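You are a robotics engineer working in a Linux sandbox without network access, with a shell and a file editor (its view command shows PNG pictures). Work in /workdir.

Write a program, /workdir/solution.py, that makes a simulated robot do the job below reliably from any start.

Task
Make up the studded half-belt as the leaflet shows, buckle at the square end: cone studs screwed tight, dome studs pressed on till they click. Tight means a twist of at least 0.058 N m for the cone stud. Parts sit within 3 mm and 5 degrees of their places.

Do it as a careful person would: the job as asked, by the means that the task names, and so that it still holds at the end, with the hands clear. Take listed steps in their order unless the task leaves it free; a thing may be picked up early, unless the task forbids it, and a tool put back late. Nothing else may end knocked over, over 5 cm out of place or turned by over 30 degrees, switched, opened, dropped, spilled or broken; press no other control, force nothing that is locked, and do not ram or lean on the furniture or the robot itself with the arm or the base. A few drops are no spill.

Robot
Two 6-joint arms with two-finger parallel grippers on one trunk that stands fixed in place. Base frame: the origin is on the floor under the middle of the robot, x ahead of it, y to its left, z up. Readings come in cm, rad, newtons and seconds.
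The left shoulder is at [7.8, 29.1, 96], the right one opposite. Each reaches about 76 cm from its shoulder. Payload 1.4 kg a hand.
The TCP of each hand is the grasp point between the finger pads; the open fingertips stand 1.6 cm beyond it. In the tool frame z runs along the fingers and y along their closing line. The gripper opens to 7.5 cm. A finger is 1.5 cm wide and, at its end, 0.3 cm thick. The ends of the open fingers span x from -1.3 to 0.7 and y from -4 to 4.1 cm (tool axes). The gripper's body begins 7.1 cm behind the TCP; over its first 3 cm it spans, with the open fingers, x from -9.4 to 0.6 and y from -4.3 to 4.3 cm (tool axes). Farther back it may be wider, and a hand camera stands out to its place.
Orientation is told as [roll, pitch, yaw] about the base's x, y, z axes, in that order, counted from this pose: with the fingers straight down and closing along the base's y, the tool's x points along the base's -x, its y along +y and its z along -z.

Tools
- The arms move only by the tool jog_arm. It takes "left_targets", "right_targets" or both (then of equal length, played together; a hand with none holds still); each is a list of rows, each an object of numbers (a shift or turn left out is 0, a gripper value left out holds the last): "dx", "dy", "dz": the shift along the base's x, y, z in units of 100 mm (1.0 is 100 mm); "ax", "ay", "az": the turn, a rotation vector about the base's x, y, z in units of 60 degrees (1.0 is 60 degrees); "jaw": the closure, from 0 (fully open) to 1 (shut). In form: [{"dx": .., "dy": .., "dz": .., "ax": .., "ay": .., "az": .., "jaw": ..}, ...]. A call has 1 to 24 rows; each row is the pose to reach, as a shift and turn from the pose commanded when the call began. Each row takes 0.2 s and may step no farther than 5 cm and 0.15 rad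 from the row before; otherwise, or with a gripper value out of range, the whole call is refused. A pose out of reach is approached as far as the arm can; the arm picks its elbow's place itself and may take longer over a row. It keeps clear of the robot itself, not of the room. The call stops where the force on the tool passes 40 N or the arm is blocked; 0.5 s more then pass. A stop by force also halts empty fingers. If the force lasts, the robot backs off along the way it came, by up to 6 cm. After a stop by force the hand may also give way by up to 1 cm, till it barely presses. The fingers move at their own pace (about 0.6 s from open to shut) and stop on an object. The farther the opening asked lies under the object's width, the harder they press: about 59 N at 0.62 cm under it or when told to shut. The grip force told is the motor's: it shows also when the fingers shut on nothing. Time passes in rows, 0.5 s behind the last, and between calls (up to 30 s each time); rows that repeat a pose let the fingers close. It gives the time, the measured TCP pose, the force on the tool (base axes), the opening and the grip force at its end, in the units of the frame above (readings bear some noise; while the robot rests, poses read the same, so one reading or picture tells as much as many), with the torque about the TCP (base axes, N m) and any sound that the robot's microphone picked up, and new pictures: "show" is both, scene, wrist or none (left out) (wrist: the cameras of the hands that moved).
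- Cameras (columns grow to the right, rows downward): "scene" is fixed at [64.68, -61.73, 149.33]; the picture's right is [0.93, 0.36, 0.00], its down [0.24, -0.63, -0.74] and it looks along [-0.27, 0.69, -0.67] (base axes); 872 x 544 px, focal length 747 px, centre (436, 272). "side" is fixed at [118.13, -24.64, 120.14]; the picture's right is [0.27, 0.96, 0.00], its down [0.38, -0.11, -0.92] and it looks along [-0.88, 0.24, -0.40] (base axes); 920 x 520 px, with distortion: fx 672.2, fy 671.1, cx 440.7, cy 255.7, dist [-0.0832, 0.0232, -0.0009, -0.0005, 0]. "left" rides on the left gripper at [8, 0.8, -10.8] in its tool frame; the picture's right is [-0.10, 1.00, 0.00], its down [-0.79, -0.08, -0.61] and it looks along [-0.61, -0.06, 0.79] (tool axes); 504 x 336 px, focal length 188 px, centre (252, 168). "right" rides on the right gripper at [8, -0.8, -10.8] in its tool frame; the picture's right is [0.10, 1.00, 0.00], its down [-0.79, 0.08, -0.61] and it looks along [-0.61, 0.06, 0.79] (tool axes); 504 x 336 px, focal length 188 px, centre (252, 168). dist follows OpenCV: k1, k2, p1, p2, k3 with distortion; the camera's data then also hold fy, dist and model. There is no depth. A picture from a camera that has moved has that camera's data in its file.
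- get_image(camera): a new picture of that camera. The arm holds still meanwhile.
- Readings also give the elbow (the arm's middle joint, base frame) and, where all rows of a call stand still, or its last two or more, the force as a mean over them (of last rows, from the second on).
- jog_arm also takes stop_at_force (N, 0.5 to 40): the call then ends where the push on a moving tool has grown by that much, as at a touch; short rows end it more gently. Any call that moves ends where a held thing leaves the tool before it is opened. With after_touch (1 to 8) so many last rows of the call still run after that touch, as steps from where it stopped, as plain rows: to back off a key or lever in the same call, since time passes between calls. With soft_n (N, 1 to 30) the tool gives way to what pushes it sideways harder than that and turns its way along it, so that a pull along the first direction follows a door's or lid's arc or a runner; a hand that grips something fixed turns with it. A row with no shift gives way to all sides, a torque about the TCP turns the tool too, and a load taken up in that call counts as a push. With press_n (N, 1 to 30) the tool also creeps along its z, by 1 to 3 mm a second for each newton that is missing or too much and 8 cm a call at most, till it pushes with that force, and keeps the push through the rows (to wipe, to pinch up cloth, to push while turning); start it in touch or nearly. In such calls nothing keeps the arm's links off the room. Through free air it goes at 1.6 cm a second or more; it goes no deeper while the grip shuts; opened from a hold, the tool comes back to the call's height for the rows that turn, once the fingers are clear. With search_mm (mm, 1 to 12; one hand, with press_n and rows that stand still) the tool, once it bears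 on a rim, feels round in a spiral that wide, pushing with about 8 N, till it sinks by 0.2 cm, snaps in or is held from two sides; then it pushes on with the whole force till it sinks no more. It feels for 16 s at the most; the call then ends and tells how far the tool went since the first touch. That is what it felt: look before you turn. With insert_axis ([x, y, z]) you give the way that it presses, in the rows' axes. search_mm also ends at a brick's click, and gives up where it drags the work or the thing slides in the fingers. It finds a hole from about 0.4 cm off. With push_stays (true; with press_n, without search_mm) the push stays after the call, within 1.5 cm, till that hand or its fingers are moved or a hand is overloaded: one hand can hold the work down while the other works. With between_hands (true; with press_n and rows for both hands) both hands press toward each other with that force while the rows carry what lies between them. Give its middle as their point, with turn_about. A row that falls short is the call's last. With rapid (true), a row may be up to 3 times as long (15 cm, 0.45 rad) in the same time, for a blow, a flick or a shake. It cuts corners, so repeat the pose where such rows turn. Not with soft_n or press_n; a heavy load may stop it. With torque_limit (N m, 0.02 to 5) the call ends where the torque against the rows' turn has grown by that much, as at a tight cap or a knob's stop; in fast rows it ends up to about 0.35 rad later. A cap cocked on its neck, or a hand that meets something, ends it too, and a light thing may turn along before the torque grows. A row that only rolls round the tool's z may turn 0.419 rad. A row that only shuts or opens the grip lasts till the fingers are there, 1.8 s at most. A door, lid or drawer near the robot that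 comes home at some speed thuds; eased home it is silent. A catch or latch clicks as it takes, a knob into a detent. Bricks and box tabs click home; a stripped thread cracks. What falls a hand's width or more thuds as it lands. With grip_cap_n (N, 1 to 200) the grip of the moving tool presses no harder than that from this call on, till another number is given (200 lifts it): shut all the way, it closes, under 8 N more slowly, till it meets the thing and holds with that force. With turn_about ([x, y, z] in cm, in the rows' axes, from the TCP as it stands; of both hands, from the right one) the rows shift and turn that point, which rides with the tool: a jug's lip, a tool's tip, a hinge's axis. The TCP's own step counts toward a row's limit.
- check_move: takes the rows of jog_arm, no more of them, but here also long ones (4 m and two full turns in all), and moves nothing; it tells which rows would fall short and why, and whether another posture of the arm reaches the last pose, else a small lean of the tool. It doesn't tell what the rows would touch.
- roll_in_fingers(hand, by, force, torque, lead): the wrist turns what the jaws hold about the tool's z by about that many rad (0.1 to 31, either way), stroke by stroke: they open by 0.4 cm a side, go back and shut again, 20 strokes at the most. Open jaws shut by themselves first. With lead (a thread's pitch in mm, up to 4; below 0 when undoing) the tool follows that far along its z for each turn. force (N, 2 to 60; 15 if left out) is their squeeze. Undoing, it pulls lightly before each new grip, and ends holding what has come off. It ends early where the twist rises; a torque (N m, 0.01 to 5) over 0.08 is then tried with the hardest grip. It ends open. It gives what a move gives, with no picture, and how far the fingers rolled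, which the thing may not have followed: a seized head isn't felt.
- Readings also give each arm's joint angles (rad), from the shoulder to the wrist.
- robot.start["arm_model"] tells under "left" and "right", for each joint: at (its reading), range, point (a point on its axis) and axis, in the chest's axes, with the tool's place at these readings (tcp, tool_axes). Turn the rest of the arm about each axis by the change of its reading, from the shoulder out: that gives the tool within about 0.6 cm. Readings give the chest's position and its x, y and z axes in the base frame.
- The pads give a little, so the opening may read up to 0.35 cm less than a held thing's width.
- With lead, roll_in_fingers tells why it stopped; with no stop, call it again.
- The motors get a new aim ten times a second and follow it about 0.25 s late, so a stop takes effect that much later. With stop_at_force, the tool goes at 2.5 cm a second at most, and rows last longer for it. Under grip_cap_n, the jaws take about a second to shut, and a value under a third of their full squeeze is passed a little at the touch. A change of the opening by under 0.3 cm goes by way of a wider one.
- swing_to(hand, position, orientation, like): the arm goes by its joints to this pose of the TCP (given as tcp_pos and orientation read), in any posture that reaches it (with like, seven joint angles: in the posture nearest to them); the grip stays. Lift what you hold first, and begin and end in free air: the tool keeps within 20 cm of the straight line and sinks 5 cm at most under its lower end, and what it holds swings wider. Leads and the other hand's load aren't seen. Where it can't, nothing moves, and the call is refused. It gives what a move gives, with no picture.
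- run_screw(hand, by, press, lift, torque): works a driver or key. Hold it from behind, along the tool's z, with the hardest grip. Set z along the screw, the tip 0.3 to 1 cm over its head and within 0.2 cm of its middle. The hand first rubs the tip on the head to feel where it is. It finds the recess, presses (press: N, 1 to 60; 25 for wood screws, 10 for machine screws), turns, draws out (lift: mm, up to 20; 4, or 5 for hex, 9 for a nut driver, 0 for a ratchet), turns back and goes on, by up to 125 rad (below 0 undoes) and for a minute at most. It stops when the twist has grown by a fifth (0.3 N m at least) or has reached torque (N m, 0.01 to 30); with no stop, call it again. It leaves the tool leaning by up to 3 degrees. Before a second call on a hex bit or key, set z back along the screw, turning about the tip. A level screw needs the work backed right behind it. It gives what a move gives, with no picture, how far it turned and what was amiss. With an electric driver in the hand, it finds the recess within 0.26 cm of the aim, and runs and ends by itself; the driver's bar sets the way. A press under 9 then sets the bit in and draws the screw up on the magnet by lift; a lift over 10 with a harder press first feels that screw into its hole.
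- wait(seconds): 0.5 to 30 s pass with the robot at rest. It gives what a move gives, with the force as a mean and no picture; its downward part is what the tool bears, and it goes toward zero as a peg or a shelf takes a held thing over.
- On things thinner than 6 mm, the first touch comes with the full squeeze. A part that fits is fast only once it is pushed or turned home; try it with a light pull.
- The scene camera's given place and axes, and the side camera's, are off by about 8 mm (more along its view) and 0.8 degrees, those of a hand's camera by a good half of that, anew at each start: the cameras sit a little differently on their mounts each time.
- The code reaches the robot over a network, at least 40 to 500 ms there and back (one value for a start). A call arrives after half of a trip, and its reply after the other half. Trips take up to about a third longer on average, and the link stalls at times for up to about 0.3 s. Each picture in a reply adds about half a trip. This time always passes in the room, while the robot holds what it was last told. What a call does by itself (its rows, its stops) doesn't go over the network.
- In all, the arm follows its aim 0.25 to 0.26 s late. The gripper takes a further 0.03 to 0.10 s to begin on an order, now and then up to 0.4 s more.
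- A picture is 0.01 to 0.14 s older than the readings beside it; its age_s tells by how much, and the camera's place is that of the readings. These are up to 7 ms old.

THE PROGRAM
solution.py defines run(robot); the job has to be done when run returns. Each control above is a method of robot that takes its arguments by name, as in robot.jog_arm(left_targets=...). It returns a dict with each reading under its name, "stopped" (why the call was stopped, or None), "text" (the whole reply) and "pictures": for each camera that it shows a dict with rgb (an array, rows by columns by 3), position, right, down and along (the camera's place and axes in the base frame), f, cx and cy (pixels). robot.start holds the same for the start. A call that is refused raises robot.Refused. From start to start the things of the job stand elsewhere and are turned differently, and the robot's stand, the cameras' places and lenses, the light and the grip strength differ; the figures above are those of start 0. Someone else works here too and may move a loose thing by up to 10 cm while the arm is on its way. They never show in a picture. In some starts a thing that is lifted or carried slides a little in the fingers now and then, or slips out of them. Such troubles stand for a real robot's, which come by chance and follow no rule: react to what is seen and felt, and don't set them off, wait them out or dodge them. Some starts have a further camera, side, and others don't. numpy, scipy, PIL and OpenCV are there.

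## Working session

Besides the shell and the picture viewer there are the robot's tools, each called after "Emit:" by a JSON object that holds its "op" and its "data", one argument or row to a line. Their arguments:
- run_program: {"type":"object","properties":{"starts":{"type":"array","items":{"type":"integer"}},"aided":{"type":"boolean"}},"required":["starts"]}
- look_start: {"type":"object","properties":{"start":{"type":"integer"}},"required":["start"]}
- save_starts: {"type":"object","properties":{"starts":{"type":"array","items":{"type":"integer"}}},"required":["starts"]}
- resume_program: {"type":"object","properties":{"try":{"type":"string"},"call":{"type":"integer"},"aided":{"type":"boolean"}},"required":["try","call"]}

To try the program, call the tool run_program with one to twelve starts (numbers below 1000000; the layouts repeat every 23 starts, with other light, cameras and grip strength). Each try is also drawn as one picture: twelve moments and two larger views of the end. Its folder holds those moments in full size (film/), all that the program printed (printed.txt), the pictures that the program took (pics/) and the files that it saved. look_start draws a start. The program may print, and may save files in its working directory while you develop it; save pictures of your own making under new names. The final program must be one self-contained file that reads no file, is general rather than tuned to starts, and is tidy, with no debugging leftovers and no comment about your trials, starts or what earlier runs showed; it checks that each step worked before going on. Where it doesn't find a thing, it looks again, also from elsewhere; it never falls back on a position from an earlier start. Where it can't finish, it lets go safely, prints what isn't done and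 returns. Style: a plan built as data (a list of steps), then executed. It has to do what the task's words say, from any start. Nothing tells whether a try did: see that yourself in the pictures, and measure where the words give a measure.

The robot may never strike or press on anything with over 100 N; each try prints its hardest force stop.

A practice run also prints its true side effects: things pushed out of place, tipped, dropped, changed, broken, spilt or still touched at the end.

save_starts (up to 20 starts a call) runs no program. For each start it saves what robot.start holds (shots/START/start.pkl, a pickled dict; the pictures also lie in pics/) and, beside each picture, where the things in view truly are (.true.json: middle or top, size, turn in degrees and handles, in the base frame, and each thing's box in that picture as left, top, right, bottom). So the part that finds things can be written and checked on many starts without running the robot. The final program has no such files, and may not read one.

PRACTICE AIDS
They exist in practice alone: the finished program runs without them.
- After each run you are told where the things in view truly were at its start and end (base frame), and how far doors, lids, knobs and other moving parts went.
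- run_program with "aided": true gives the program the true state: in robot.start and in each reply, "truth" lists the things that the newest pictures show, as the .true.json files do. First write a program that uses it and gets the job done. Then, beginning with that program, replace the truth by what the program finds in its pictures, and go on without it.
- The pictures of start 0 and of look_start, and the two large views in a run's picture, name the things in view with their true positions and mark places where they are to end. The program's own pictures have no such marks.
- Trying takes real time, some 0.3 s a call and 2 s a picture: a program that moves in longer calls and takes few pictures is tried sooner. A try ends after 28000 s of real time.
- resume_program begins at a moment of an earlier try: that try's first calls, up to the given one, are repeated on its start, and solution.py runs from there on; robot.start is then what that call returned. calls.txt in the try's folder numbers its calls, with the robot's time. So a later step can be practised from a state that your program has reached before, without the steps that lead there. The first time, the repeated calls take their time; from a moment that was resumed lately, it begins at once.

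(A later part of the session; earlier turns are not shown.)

View /workdir/tmp/m.png

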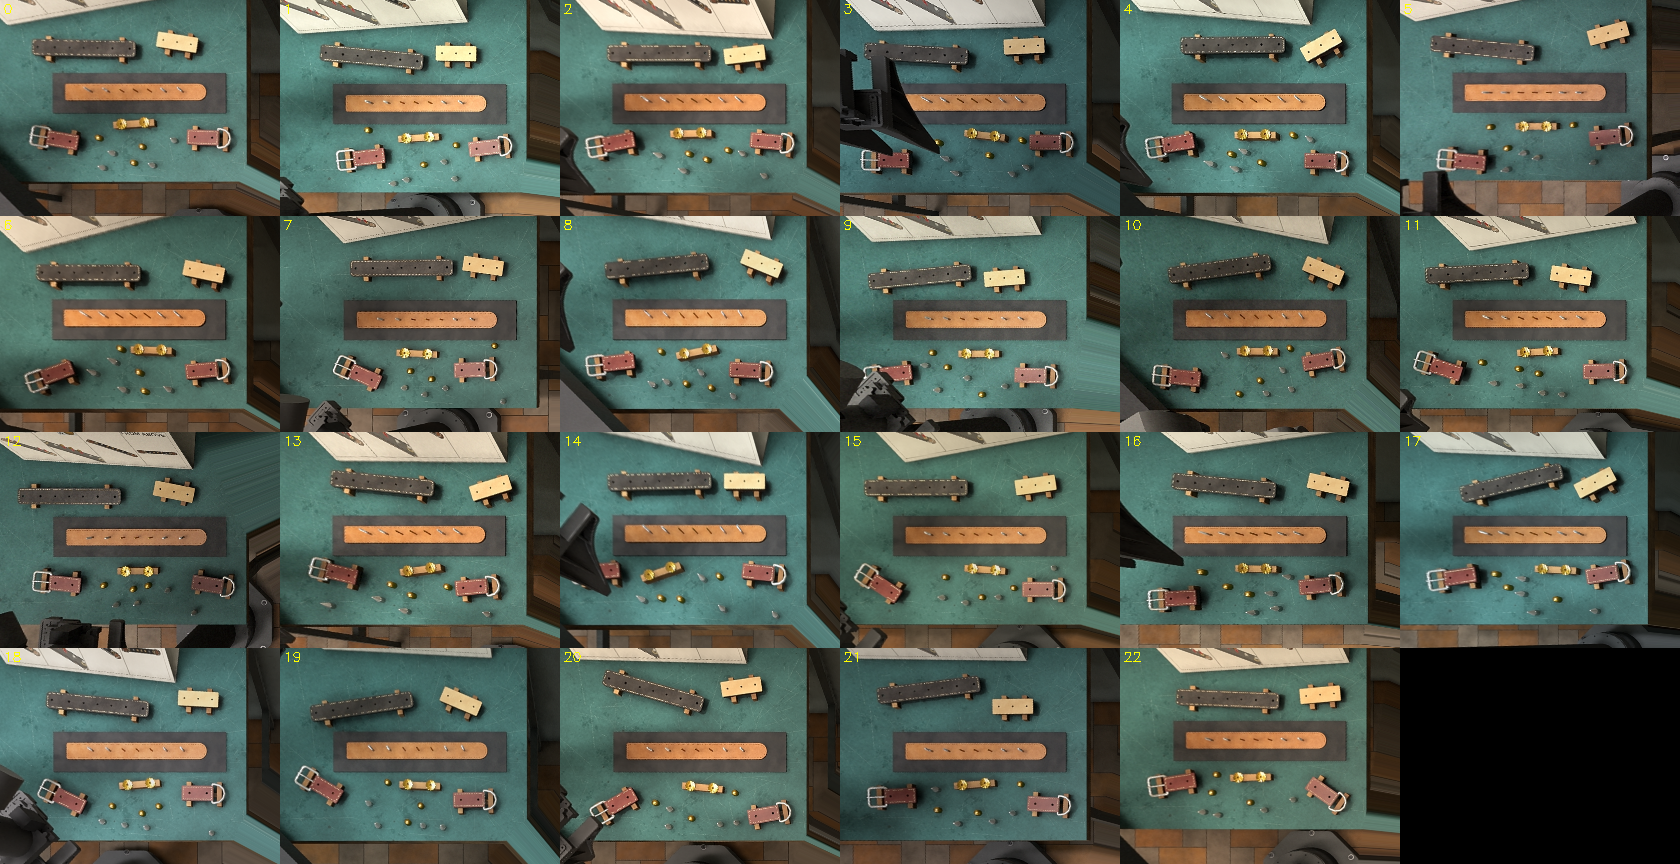

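```bash
cd /workdir && ls -la . dev tmp runs && cat dev/kin.py
```

```text
.:
total 44
drwxr-xr-x  8 agent agent 4096 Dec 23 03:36 .
drwxr-xr-x 22 root  root  4096 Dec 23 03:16 ..
drwxr-xr-x  2 agent agent 4096 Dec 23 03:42 dev
drwxr-xr-x  2 agent agent 4096 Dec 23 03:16 pics
drwxr-xr-x  6 agent agent 4096 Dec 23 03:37 runs
drwxr-xr-x 25 agent agent 4096 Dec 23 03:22 shots
-rw-r--r--  1 agent agent 6539 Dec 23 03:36 solution.py
drwxr-xr-x  3 agent agent 4096 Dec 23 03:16 start0
drwxr-xr-x  2 agent agent 4096 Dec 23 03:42 tmp

dev:
total 92
drwxr-xr-x 2 agent agent  4096 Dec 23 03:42 .
drwxr-xr-x 8 agent agent  4096 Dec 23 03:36 ..
-rw-r--r-- 1 agent agent  4861 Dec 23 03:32 bundle.py
-rw-r--r-- 1 agent agent  1325 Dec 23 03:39 dbg.py
-rw-r--r-- 1 agent agent  1022 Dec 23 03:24 e1.py
-rw-r--r-- 1 agent agent  1977 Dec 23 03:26 e2.py
-rw-r--r-- 1 agent agent  2110 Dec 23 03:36 e3.py
-rw-r--r-- 1 agent agent  2120 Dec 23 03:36 exp_base.py
-rw-r--r-- 1 agent agent  3507 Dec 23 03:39 fing.py
-rw-r--r-- 1 agent agent  2309 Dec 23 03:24 kin.py
-rw-r--r-- 1 agent agent   898 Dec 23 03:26 mont.py
-rw-r--r-- 1 agent agent  1090 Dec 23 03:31 t1.py
-rw-r--r-- 1 agent agent  1934 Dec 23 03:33 t2.py
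-rw-r--r-- 1 agent agent  2709 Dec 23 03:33 t3.py
-rw-r--r-- 1 agent agent  1201 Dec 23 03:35 t4.py
-rw-r--r-- 1 agent agent  1117 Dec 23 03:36 t5.py
-rw-r--r-- 1 agent agent   753 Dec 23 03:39 t6.py
-rw-r--r-- 1 agent agent  2921 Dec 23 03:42 t7.py
-rw-r--r-- 1 agent agent 16046 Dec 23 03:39 vis.py

runs:
total 24
drwxr-xr-x 6 agent agent 4096 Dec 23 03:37 .
drwxr-xr-x 8 agent agent 4096 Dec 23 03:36 ..
drwxr-xr-x 3 agent agent 4096 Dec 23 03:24 003_start18
drwxr-xr-x 4 agent agent 4096 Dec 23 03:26 004_start0
drwxr-xr-x 4 agent agent 4096 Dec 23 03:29 005_start0
drwxr-xr-x 4 agent agent 4096 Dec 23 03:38 006_start0

tmp:
total 330308
drwxr-xr-x 2 agent agent      4096 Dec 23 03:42 .
drwxr-xr-x 8 agent agent      4096 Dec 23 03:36 ..
-rw-r--r-- 1 agent agent   2446078 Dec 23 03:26 a.png
-rw-r--r-- 1 agent agent   1432208 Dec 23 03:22 leaf.png
-rw-r--r-- 1 agent agent   2313175 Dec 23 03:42 m.png
-rw-r--r-- 1 agent agent   4521706 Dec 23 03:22 m0.png
-rw-r--r-- 1 agent agent   4606952 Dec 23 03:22 m1.png
-rw-r--r-- 1 agent agent   4384678 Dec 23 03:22 m2.png
-rw-r--r-- 1 agent agent   3611676 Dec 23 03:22 m3.png
-rw-r--r-- 1 agent agent       457 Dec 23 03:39 mount0.pkl
-rw-r--r-- 1 agent agent 155158057 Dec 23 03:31 views.pkl
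-rw-r--r-- 1 agent agent 155157821 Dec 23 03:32 views2.pkl
-rw-r--r-- 1 agent agent    131945 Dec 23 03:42 world0.pkl
-rw-r--r-- 1 agent agent    131945 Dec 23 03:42 world1.pkl
-rw-r--r-- 1 agent agent    127202 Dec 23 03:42 world10.pkl
-rw-r--r-- 1 agent agent    131945 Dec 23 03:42 world11.pkl
-rw-r--r-- 1 agent agent    131945 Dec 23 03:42 world12.pkl
-rw-r--r-- 1 agent agent    131945 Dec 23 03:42 world13.pkl
-rw-r--r-- 1 agent agent    131945 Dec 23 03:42 world14.pkl
-rw-r--r-- 1 agent agent    127202 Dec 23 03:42 world15.pkl
-rw-r--r-- 1 agent agent    131945 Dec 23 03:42 world16.pkl
-rw-r--r-- 1 agent agent    131945 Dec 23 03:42 world17.pkl
-rw-r--r-- 1 agent agent    127202 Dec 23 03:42 world18.pkl
-rw-r--r-- 1 agent agent    127202 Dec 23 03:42 world19.pkl
-rw-r--r-- 1 agent agent    131945 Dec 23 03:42 world2.pkl
-rw-r--r-- 1 agent agent    131945 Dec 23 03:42 world20.pkl
-rw-r--r-- 1 agent agent    131945 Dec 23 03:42 world21.pkl
-rw-r--r-- 1 agent agent    131945 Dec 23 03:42 world22.pkl
-rw-r--r-- 1 agent agent    131945 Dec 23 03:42 world3.pkl
-rw-r--r-- 1 agent agent    131945 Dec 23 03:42 world4.pkl
-rw-r--r-- 1 agent agent    131945 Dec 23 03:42 world5.pkl
-rw-r--r-- 1 agent agent    127202 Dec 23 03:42 world6.pkl
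-rw-r--r-- 1 agent agent    131945 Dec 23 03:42 world7.pkl
-rw-r--r-- 1 agent agent    127202 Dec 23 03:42 world8.pkl
-rw-r--r-- 1 agent agent    127202 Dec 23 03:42 world9.pkl
-rw-r--r-- 1 agent agent   1484323 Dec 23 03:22 z.png
import numpy as np
from scipy.spatial.transform import Rotation as Rot

DOWN = np.diag([-1.0, 1.0, -1.0])
LIMITS = np.array([[-2.58, 3.01], [-1.535, 2.059], [0.035, 3.054], [-1.535, 1.535], [0.035, 3.106], [-2.059, 2.059]])
UPPER, FORE, FORE_BEND = 26.4, np.hypot(24.5, 6.0), np.arctan2(6.0, 24.5)


def rotv(v):
    return Rot.from_rotvec(np.asarray(v, float)).as_matrix()


def rvec(R):
    return Rot.from_matrix(R).as_rotvec()


def rz(a):
    return rotv([0, 0, a])


def tool_axes(yaw, pitch=0.0, roll=0.0):
    """Tool axes; pitch > 0 leans the wrist toward the camera's side."""
    return rz(yaw) @ rotv([roll, 0, 0]) @ rotv([0, -pitch, 0]) @ DOWN


def ik(hand, p, R):
    s = 1.0 if hand == "left" else -1.0
    w = np.asarray(p, float) - R @ [4.4, 0, 16.63] - [6.0, 30.0 * s, 96.0]
    az = np.arctan2(w[1], w[0])
    L = rz(-az) @ R
    z = L[:, 2]
    lean = np.arctan2(z[0], -z[2])
    r = np.hypot(w[0], w[1]) - 2.0 - 7.4 * np.sin(lean)
    h = w[2] + 7.4 * np.cos(lean)
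    d = np.hypot(r, h)
    slack = UPPER + FORE - d
    bend = np.arccos(np.clip((d * d - UPPER ** 2 - FORE ** 2) / (2 * UPPER * FORE), -1, 1))
    q2 = np.arctan2(r, h) - np.arctan2(FORE * np.sin(bend), UPPER + FORE * np.cos(bend))
    q3 = bend + FORE_BEND
    q4 = np.pi - lean - q2 - q3
    side = np.arcsin(np.clip(z[1], -1, 1))
    M = (rotv([0, -lean, 0]) @ rotv([side, 0, 0])).T @ L @ DOWN
    twist = np.arctan2(M[1, 0], M[0, 0])
    return np.array([-az * s, q2, q3, q4, np.pi / 2 + side * s, twist * s]), slack


def fk(hand, q):
    s = 1.0 if hand == "left" else -1.0
    A = rz(-q[0] * s)
    base = np.array([6.0, 30.0 * s, 96.0])
    sh = base + A @ [2.0, 0, 0]
    el = sh + A @ [UPPER * np.sin(q[1]), 0, UPPER * np.cos(q[1])]
    a = q[1] + q[2] - FORE_BEND
    j4 = el + A @ [FORE * np.sin(a), 0, FORE * np.cos(a)]
    B = A @ rotv([0, q[1] + q[2] + q[3] - np.pi, 0])
    w = j4 + B @ [0, 0, -7.4]
    C = B @ rotv([(q[4] - np.pi / 2) * s, 0, 0])
    R = C @ rz(q[5] * s) @ DOWN
    pts = np.array([base, sh, el, j4, w, w])
    axes = np.array([[0, 0, -s], A[:, 1], A[:, 1], A[:, 1], B[:, 0] * s, C[:, 2] * s])
    return w + R @ [4.4, 0, 16.63], R, pts, axes


def read_pose(r, hand):
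    return np.array(r[hand + "_tcp_pos"], float), Rot.from_euler("xyz", r[hand + "_orientation"]).as_matrix() @ DOWN
```

```bash
cd /workdir && cat dev/vis.py
```

```text
import cv2
from kin import *

TABLE = 74.0
POSTS = (-11.2, -7.0, -3.4, 0.0, 3.4, 7.0, 11.2)
POST_TOPS = (2.81, 2.51, 2.27, 2.27, 2.27, 2.51, 2.81)
POST_RADII = (0.238, 0.238, 0.172, 0.172, 0.172, 0.238, 0.238)
MAT_TOP, BACKING_TOP, REST_TOP = 0.37, 0.78, 1.17
# Redness, log(red / green), of each material
BENCH, GREY, TAN, WINE, CREAM, WOOD, BRASS = -0.45, 0.0, 0.42, 0.6, 0.1, 0.33, 0.22
OUTLINE, CREASE, DARK_LINE, LIGHT_LINE, RIM = range(5)


def outline(x0, x1, half, r0, r1, step=0.25):
    """Points and tangents round a rectangle whose ends have corner radii r0 and r1."""
    corners = [(x1 - r1, r1 - half, r1), (x1 - r1, half - r1, r1), (x0 + r0, half - r0, r0), (x0 + r0, r0 - half, r0)]
    pts, tangents = [], []
    for i, (x, y, r) in enumerate(corners):
        n = int(r * np.pi / 2 / step + 0.5)
        for a in (i - 1 + (np.arange(n) + 0.5) / max(n, 1)) * np.pi / 2:
            pts.append((x + r * np.cos(a), y + r * np.sin(a), 0))
            tangents.append((-np.sin(a), np.cos(a), 0))
        out = np.array([np.cos(i * np.pi / 2), np.sin(i * np.pi / 2), 0])
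        nx, ny, nr = corners[(i + 1) % 4]
        a, b = [x, y, 0] + r * out, [nx, ny, 0] + nr * out
        n = int(np.linalg.norm(b - a) / step)
        for t in (np.arange(n) + 0.5) / max(n, 1):
            pts.append(a + t * (b - a))
            tangents.append((-out[1], out[0], 0))
    return np.array(pts), np.array(tangents)


class Shape:
    """What a thing looks like: boxes that fill its room, and the edges and lines that can be measured."""

    def __init__(self):
        self.boxes, self.plates, self.lines, self.rounds = [], [], [], []

    def box(self, x0, x1, half, z0, z1, tint):
        self.boxes.append((np.array([x0, -half, z0]), np.array([x1, half, z1]), tint))
        return self

    def plate(self, x0, x1, half, z0, z1, r0, r1, tint, step=0.25):
        self.plates.append((*outline(x0, x1, half, r0, r1, step), z0, z1, len(self.boxes)))
        return self.box(x0, x1, half, z0, z1, tint)

    def stitch(self, x0, x1, half, z, r0, r1, kind):
        pts, tangents = outline(x0, x1, half, r0, r1)
        self.lines.append((pts + [0, 0, z], tangents, kind, len(self.boxes) - 1))
        return self

    def holes(self, xs, radius, z):
        a = np.arange(12) * np.pi / 6
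        for x in xs:
            self.lines.append((np.c_[x + radius * np.cos(a), radius * np.sin(a), z + 0 * a],
                               np.c_[-np.sin(a), np.cos(a), 0 * a], RIM, len(self.boxes) - 1))
        return self

    def turned(self, x, profile, tint):
        a = np.arange(36) * np.pi / 18
        pts = np.vstack([np.c_[x + r * np.cos(a), r * np.sin(a), z + 0 * a] for r, z in profile])
        self.rounds.append((pts, len(self.boxes)))
        r = max(r for r, _ in profile)
        return self.box(x - r, x + r, r, profile[0][1], profile[-1][1], tint)


def make_shapes():
    belt = Shape().plate(-17.8, 16.8, 2.01, MAT_TOP, BACKING_TOP, 0.4, 2.01, TAN)
    belt.stitch(-17.44, 16.43, 1.65, BACKING_TOP, 0.0, 1.65, DARK_LINE)
    for x, top, r in zip(POSTS, POST_TOPS, POST_RADII):
        belt.turned(x, [(r, BACKING_TOP), (r, top - 0.11), (r - 0.1, top)], None)
    shapes = {"belt": belt, "mat": Shape().plate(-21.48, 21.48, 4.98, 0, MAT_TOP, 0, 0, GREY, 0.5)}
    for name, reach in (("buckle tab", 7.8), ("ring tab", 6.7)):
        shapes[name] = (Shape().plate(-3.63, 4.0, 1.81, 0, 0.6, 0.3, 0.3, WINE)
                        .stitch(-3.25, 3.65, 1.45, 0.6, 0, 0, LIGHT_LINE).holes((-2.1, 2.1), 0.283, 0.6)
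                        .box(-reach, -3.6, 2.6, 0, 0.55, None))
    shapes["filler strip"] = Shape().plate(-4.93, 4.93, 1.84, 0, 0.6, 0.35, 0.35, CREAM).holes(POSTS[2:5], 0.23, 0.6)
    shapes["face strap"] = (Shape().plate(-12.6, 12.6, 2.0, 0, 0.35, 0.8, 0.8, GREY)
                            .stitch(-12.24, 12.24, 1.65, 0.35, 0.45, 0.45, LIGHT_LINE)
                            .holes(POSTS[2:5], 0.23, 0.35).holes(POSTS[:2] + POSTS[5:], 0.287, 0.35))
    shapes["rosette washer"] = Shape().turned(0, [(1.22, 0), (1.22, 0.29)], BRASS).holes((0,), 0.272, 0.29)
    shapes["cone stud"] = Shape().turned(0, [(0.687, 0), (0.687, 0.84), (0.118, 2.0)], GREY)
    shapes["dome stud"] = Shape().turned(0, [(0.765, 0)] + [(0.765 * np.cos(a), 0.63 + 0.585 * np.sin(a))
                                                            for a in np.linspace(0, 1.5, 6)], BRASS)
    for name, bars in (("tab rest", (-5.3, 2.2)), ("filler rest", (-2.45, 2.45)), ("face rest", (-9.0, 9.0))):
        shapes[name] = Shape().box(bars[0], bars[1], 0.5, 0, 0.5, None)
        for x in bars:
            shapes[name].box(x - 0.6, x + 0.6, 3.0, 0, REST_TOP, WOOD)
    shapes["washer rest"] = Shape().plate(-4.99, 4.99, 0.79, 0, 1.14, 0, 0, WOOD)
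    return shapes


SHAPES = make_shapes()


class Thing:
    def __init__(self, kind, p, R):
        self.kind, self.shape, self.p, self.R = kind, SHAPES[kind], np.array(p, float), np.array(R, float)

    @property
    def yaw(self):
        return np.arctan2(self.R[1, 0], self.R[0, 0])

    def at(self, local):
        return np.asarray(local, float) @ self.R.T + self.p

    def local(self, point):
        return (np.asarray(point, float) - self.p) @ self.R


class View:
    """A picture and the pose of its camera."""

    def __init__(self, pic):
        self.p = np.array(pic["position"], float)
        u, _, vt = np.linalg.svd(np.c_[pic["right"], pic["down"], pic["along"]])
        self.R = u @ vt
        self.f, self.centre = pic["f"], np.array([pic["cx"], pic["cy"]]) - 0.5
        self.rgb = np.asarray(pic["rgb"], np.float32)
        soft = cv2.GaussianBlur(self.rgb, (0, 0), 0.7)
        self.redness = np.log((soft[..., 0] + 6) / (soft[..., 1] + 6))
        self.size = np.array(self.rgb.shape[1::-1])
        self.hidden = np.zeros(self.rgb.shape[:2], np.uint8)

    def project(self, points):
        c = (np.asarray(points) - self.p) @ self.R
        return c[..., :2] / np.maximum(c[..., 2:], 0.01) * self.f + self.centre

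    def rays(self, uv):
        xy = (np.asarray(uv, float) - self.centre) / self.f
        return np.concatenate([xy, np.ones_like(xy[..., :1])], -1) @ self.R.T

    def on_plane(self, uv, z):
        d = self.rays(uv)
        return self.p + d * (z - self.p[2]) / np.minimum(d[..., 2:], -1e-3)

    def shows(self, uv, border=3):
        inside = ((uv > border) & (uv < self.size - 1 - border)).all(-1)
        ij = np.clip(np.rint(uv), 0, self.size - 1).astype(int)
        return inside & (self.hidden[ij[..., 1], ij[..., 0]] == 0)


def sample(image, uv, mode=cv2.INTER_LINEAR):
    flat = np.clip(uv, -1e4, 1e4).reshape(len(uv), -1, 2).astype(np.float32)
    out = cv2.remap(image, flat, None, mode, borderMode=cv2.BORDER_REPLICATE)
    return out.reshape(uv.shape[:-1] + image.shape[2:])


def cast(view, rays, things, grow=0.0, skip=None):
    """Depth and tint of the first box that each ray meets; skip gives (thing, box) numbers to pass through."""
    depth, tint = np.full(len(rays), np.inf), np.full(len(rays), BENCH)
    pad = np.array([grow, grow, -0.02])
    for i, thing in enumerate(things):
        origin, inverse = thing.local(view.p), 1.0 / ((rays @ thing.R).T + 1e-12)
        for j, (low, high, colour) in enumerate(thing.shape.boxes):
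            a, b = (low - pad - origin)[:, None] * inverse, (high + pad - origin)[:, None] * inverse
            near, far = np.minimum(a, b).max(0), np.maximum(a, b).min(0)
            hit = (near < far) & (near > 0) & (near < depth)
            if skip is not None:
                hit &= (skip[0] != i) | (skip[1] != j)
            depth[hit], tint[hit] = near[hit], np.nan if colour is None else colour
    return depth, tint


def features(view, thing):
    """Points, tangents, kinds and box numbers of a thing's edges as seen from the view, in its own frame."""
    eye, out = thing.local(view.p), []
    for pts, tangents, z0, z1, box in thing.shape.plates:
        facing = np.cross(tangents, eye - pts)[:, 2] < 0
        out.append((pts + np.outer(np.where(facing, z0, z1), [0, 0, 1]), tangents, OUTLINE, box))
        out.append((pts[facing] + [0, 0, z1], tangents[facing], CREASE, box))
    out += thing.shape.lines
    for pts, box in thing.shape.rounds:
        uv = view.project(thing.at(pts))
        if np.abs(uv - view.centre).max() > view.size[0]:
            continue
        hull = cv2.convexHull(uv.astype(np.float32), clockwise=True, returnPoints=False)[:, 0]
        hull = np.r_[hull, hull[0]]
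        run = np.r_[0, np.cumsum(np.linalg.norm(np.diff(uv[hull], axis=0), axis=1))]
        s = np.linspace(0, run[-1], int(np.clip(run[-1] / 1.5, 12, 60)), endpoint=False)
        a, b = (np.stack([np.interp((s + d) % run[-1], run, c) for c in pts[hull].T], 1) for d in (-0.1, 0.1))
        out.append(((a + b) / 2, (b - a) / (np.linalg.norm(b - a, axis=1, keepdims=True) + 1e-9), OUTLINE, box))
    if not out:
        return np.zeros((0, 3)), np.zeros((0, 3)), np.zeros(0, int), np.zeros(0, int)
    return (np.vstack([o[0] for o in out]), np.vstack([o[1] for o in out]),
            np.concatenate([np.full(len(o[0]), o[2]) for o in out]), np.concatenate([np.full(len(o[0]), o[3]) for o in out]))


class Edges:
    """The visible edge points of some things, each matched with an edge of the picture."""

    def __init__(self, view, measured, things, reach, rough):
        parts = [features(view, t) for t in measured]
        self.owner = np.concatenate([np.full(len(p[0]), things.index(t)) for p, t in zip(parts, measured)])
        self.local, self.tangent, self.kind, self.box = (np.concatenate([p[k] for p in parts]) for k in range(4))
        self.tint = np.array([t.shape.boxes[b][2] for p, t in zip(parts, measured) for b in p[3]], float)
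        self.point = np.vstack([t.at(p[0]) for p, t in zip(parts, measured)])
        self.uv = view.project(self.point)
        along = view.project(self.point + 0.01 * np.vstack([p[1] @ t.R.T for p, t in zip(parts, measured)])) - self.uv
        self.scale = np.linalg.norm(along, axis=1) / 0.01 + 1e-9
        self.normal = np.c_[-along[:, 1], along[:, 0]] / (0.01 * self.scale[:, None])
        self.keep(view.shows(self.uv) & view.shows(self.uv + 2 * self.normal) & view.shows(self.uv - 2 * self.normal))
        depth = (self.point - view.p) @ view.R[:, 2]
        self.keep(cast(view, view.rays(self.uv), things, 0.12, (self.owner, self.box))[0] > depth)
        if rough:
            self.keep(self.kind == OUTLINE)
            self.tint = self.tint - cast(view, view.rays(self.uv + 3 * self.normal), things, 0, (self.owner, self.box))[1]
            self.keep(np.abs(np.nan_to_num(self.tint)) > 0.25)
        self.found, self.weight = self.uv.copy(), np.zeros(len(self.uv))
        if len(self.uv):
            self.search(view, reach, rough)

    def keep(self, mask):
        for name, value in vars(self).items():
            setattr(self, name, value[mask])

    def search(self, view, reach, rough):
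        steps = np.arange(-reach - 1.5, reach + 1.51, 0.5)
        along = np.c_[self.normal[:, 1], -self.normal[:, 0]]
        line = (self.kind == DARK_LINE) | (self.kind == LIGHT_LINE)
        spread = np.where(line, np.clip(0.2 * self.scale, 1, 6), np.where(self.kind == RIM, 0.4, 0.9))
        grid = (self.uv[:, None, None] + steps[:, None, None] * self.normal[:, None, None]
                + np.linspace(-1, 1, 5)[:, None] * (along * spread[:, None])[:, None, None])
        if rough:
            v = sample(view.redness, grid).mean(2)
            score, floor = (v[:, :-6] - v[:, 6:]) / self.tint[:, None], 0.25
        else:
            v = sample(view.rgb, grid, cv2.INTER_CUBIC).mean(2)
            grey, slope = v.mean(2), v[:, 4:-2] - v[:, 2:-4] + 0.5 * (v[:, 5:-1] - v[:, 1:-5])
            ridge = grey[:, 3:-3] - (grey[:, :-6] + grey[:, 6:]) / 2
            kind = self.kind[:, None]
            score = np.select([kind == DARK_LINE, kind == LIGHT_LINE, kind == RIM],
                              [-2 * ridge, ridge, slope.mean(2)], np.sqrt((slope ** 2).mean(2)))
            floor = 9.0
        steps = steps[3:-3]
        peak = (score[:, 1:-1] >= score[:, :-2]) & (score[:, 1:-1] > score[:, 2:])
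        best = np.argmax(peak * score[:, 1:-1] * (1 - 0.6 * (steps[1:-1] / reach) ** 2), 1) + 1
        rows = np.arange(len(best))
        a, b, c = (score[rows, best + k] for k in (-1, 0, 1))
        shift = steps[best] + 0.25 * np.clip((c - a) / np.maximum(2 * b - a - c, 1e-6), -1, 1)
        self.found = self.uv + shift[:, None] * self.normal
        self.weight = peak[rows, best - 1] * np.clip(b / floor - 1, 0, 1)


def slopes(view, points, normal):
    """Pixels that each point moves along its normal for each cm that it moves in the room."""
    c = (points - view.p) @ view.R
    g = np.c_[normal, -(normal * c[:, :2]).sum(1) / c[:, 2]] * (view.f / c[:, 2:])
    return g @ view.R.T


def turn_search(view, things, span):
    """Turns the view so that the tints of the modelled things match the picture best."""
    uv = np.stack(np.meshgrid(np.arange(0, view.size[0], 5.0), np.arange(0, view.size[1], 5.0)), -1).reshape(-1, 2)
    spot = things[0].local(view.on_plane(uv, TABLE))
    uv = uv[(np.abs(spot[:, 0]) < 24) & (np.abs(spot[:, 1] + 1) < 17) & view.shows(uv)]
    tint = cast(view, view.rays(uv), things)[1]
    rays, tint = (view.rays(uv) @ view.R)[np.isfinite(tint)], tint[np.isfinite(tint)]
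    if len(tint) < 50 or tint.std() < 0.02:
        return
    best = np.zeros(3)
    for step in (span / 3, span / 9):
        image = cv2.GaussianBlur(view.redness, (0, 0), step * view.f / 3)
        turns = best + step * (np.indices((7, 7, 7)).reshape(3, -1).T - 3)
        c = rays @ rotv(turns)
        uv = c[..., :2] / c[..., 2:] * view.f + view.centre
        w, v = view.shows(uv, 0) + 1e-6, sample(image, uv)
        w /= w.sum(1, keepdims=True)
        v, t = v - (w * v).sum(1, keepdims=True), tint - (w * tint).sum(1, keepdims=True)
        score = (w * v * t).sum(1) / np.sqrt((w * v * v).sum(1) * (w * t * t).sum(1) + 1e-12)
        best = turns[np.argmax(score - 0.02 * (turns ** 2).sum(1) / span ** 2)]
    view.R = view.R @ rotv(best)


class Free:
    """A pose that the fit may change, with its spreads (cm, degrees) along given axes."""

    def __init__(self, body, shift, turn, axes=None):
        self.body, self.p, self.R = body, body.p.copy(), body.R.copy()
        spread = np.r_[np.broadcast_to(shift, 3), np.radians(np.broadcast_to(turn, 3))]
        self.basis = np.kron(np.eye(2), np.eye(3) if axes is None else axes) * spread
        self.x = np.zeros(6)

    def step(self, dx):
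        self.x += dx
        d = self.basis @ self.x
        self.body.p, self.body.R = self.p + d[:3], rotv(d[3:]) @ self.R


ROUGH = ((9, True, 3.0), (4, True, 1.5))
FINE = ((2.5, False, 0.8), (2, False, 0.45), (1.5, False, 0.35))


def fit(view, things, measured, free, stages):
    """Moves the free poses till the measured things' edges lie on those of the picture."""
    for reach, rough, width in stages:
        e = Edges(view, measured, things, reach, rough)
        for k in range(6):
            for t in measured:
                mine = e.owner == things.index(t)
                e.point[mine] = t.at(e.local[mine])
            e.miss = ((e.found - view.project(e.point)) * e.normal).sum(1)
            g = slopes(view, e.point, e.normal)
            J = np.hstack([np.c_[g, np.cross(e.point - f.body.p, g)] @ f.basis
                           * (-1 if f.body is view else (e.owner == things.index(f.body))[:, None]) for f in free])
            s = width * (2 if k < 2 else 1)
            w = e.weight / (1 + (e.miss / s) ** 2) ** 2 / (2 * width) ** 2
            H = J.T @ (J * w[:, None]) + np.eye(J.shape[1])
            dx = np.linalg.solve(H, J.T @ (w * e.miss) - np.concatenate([f.x for f in free]))
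            for i, f in enumerate(free):
                f.step(dx[6 * i:6 * i + 6])
    cov = np.linalg.inv(H)
    for i, f in enumerate(free):
        f.cov = f.basis @ cov[6 * i:6 * i + 6, 6 * i:6 * i + 6] @ f.basis.T
    return e
```

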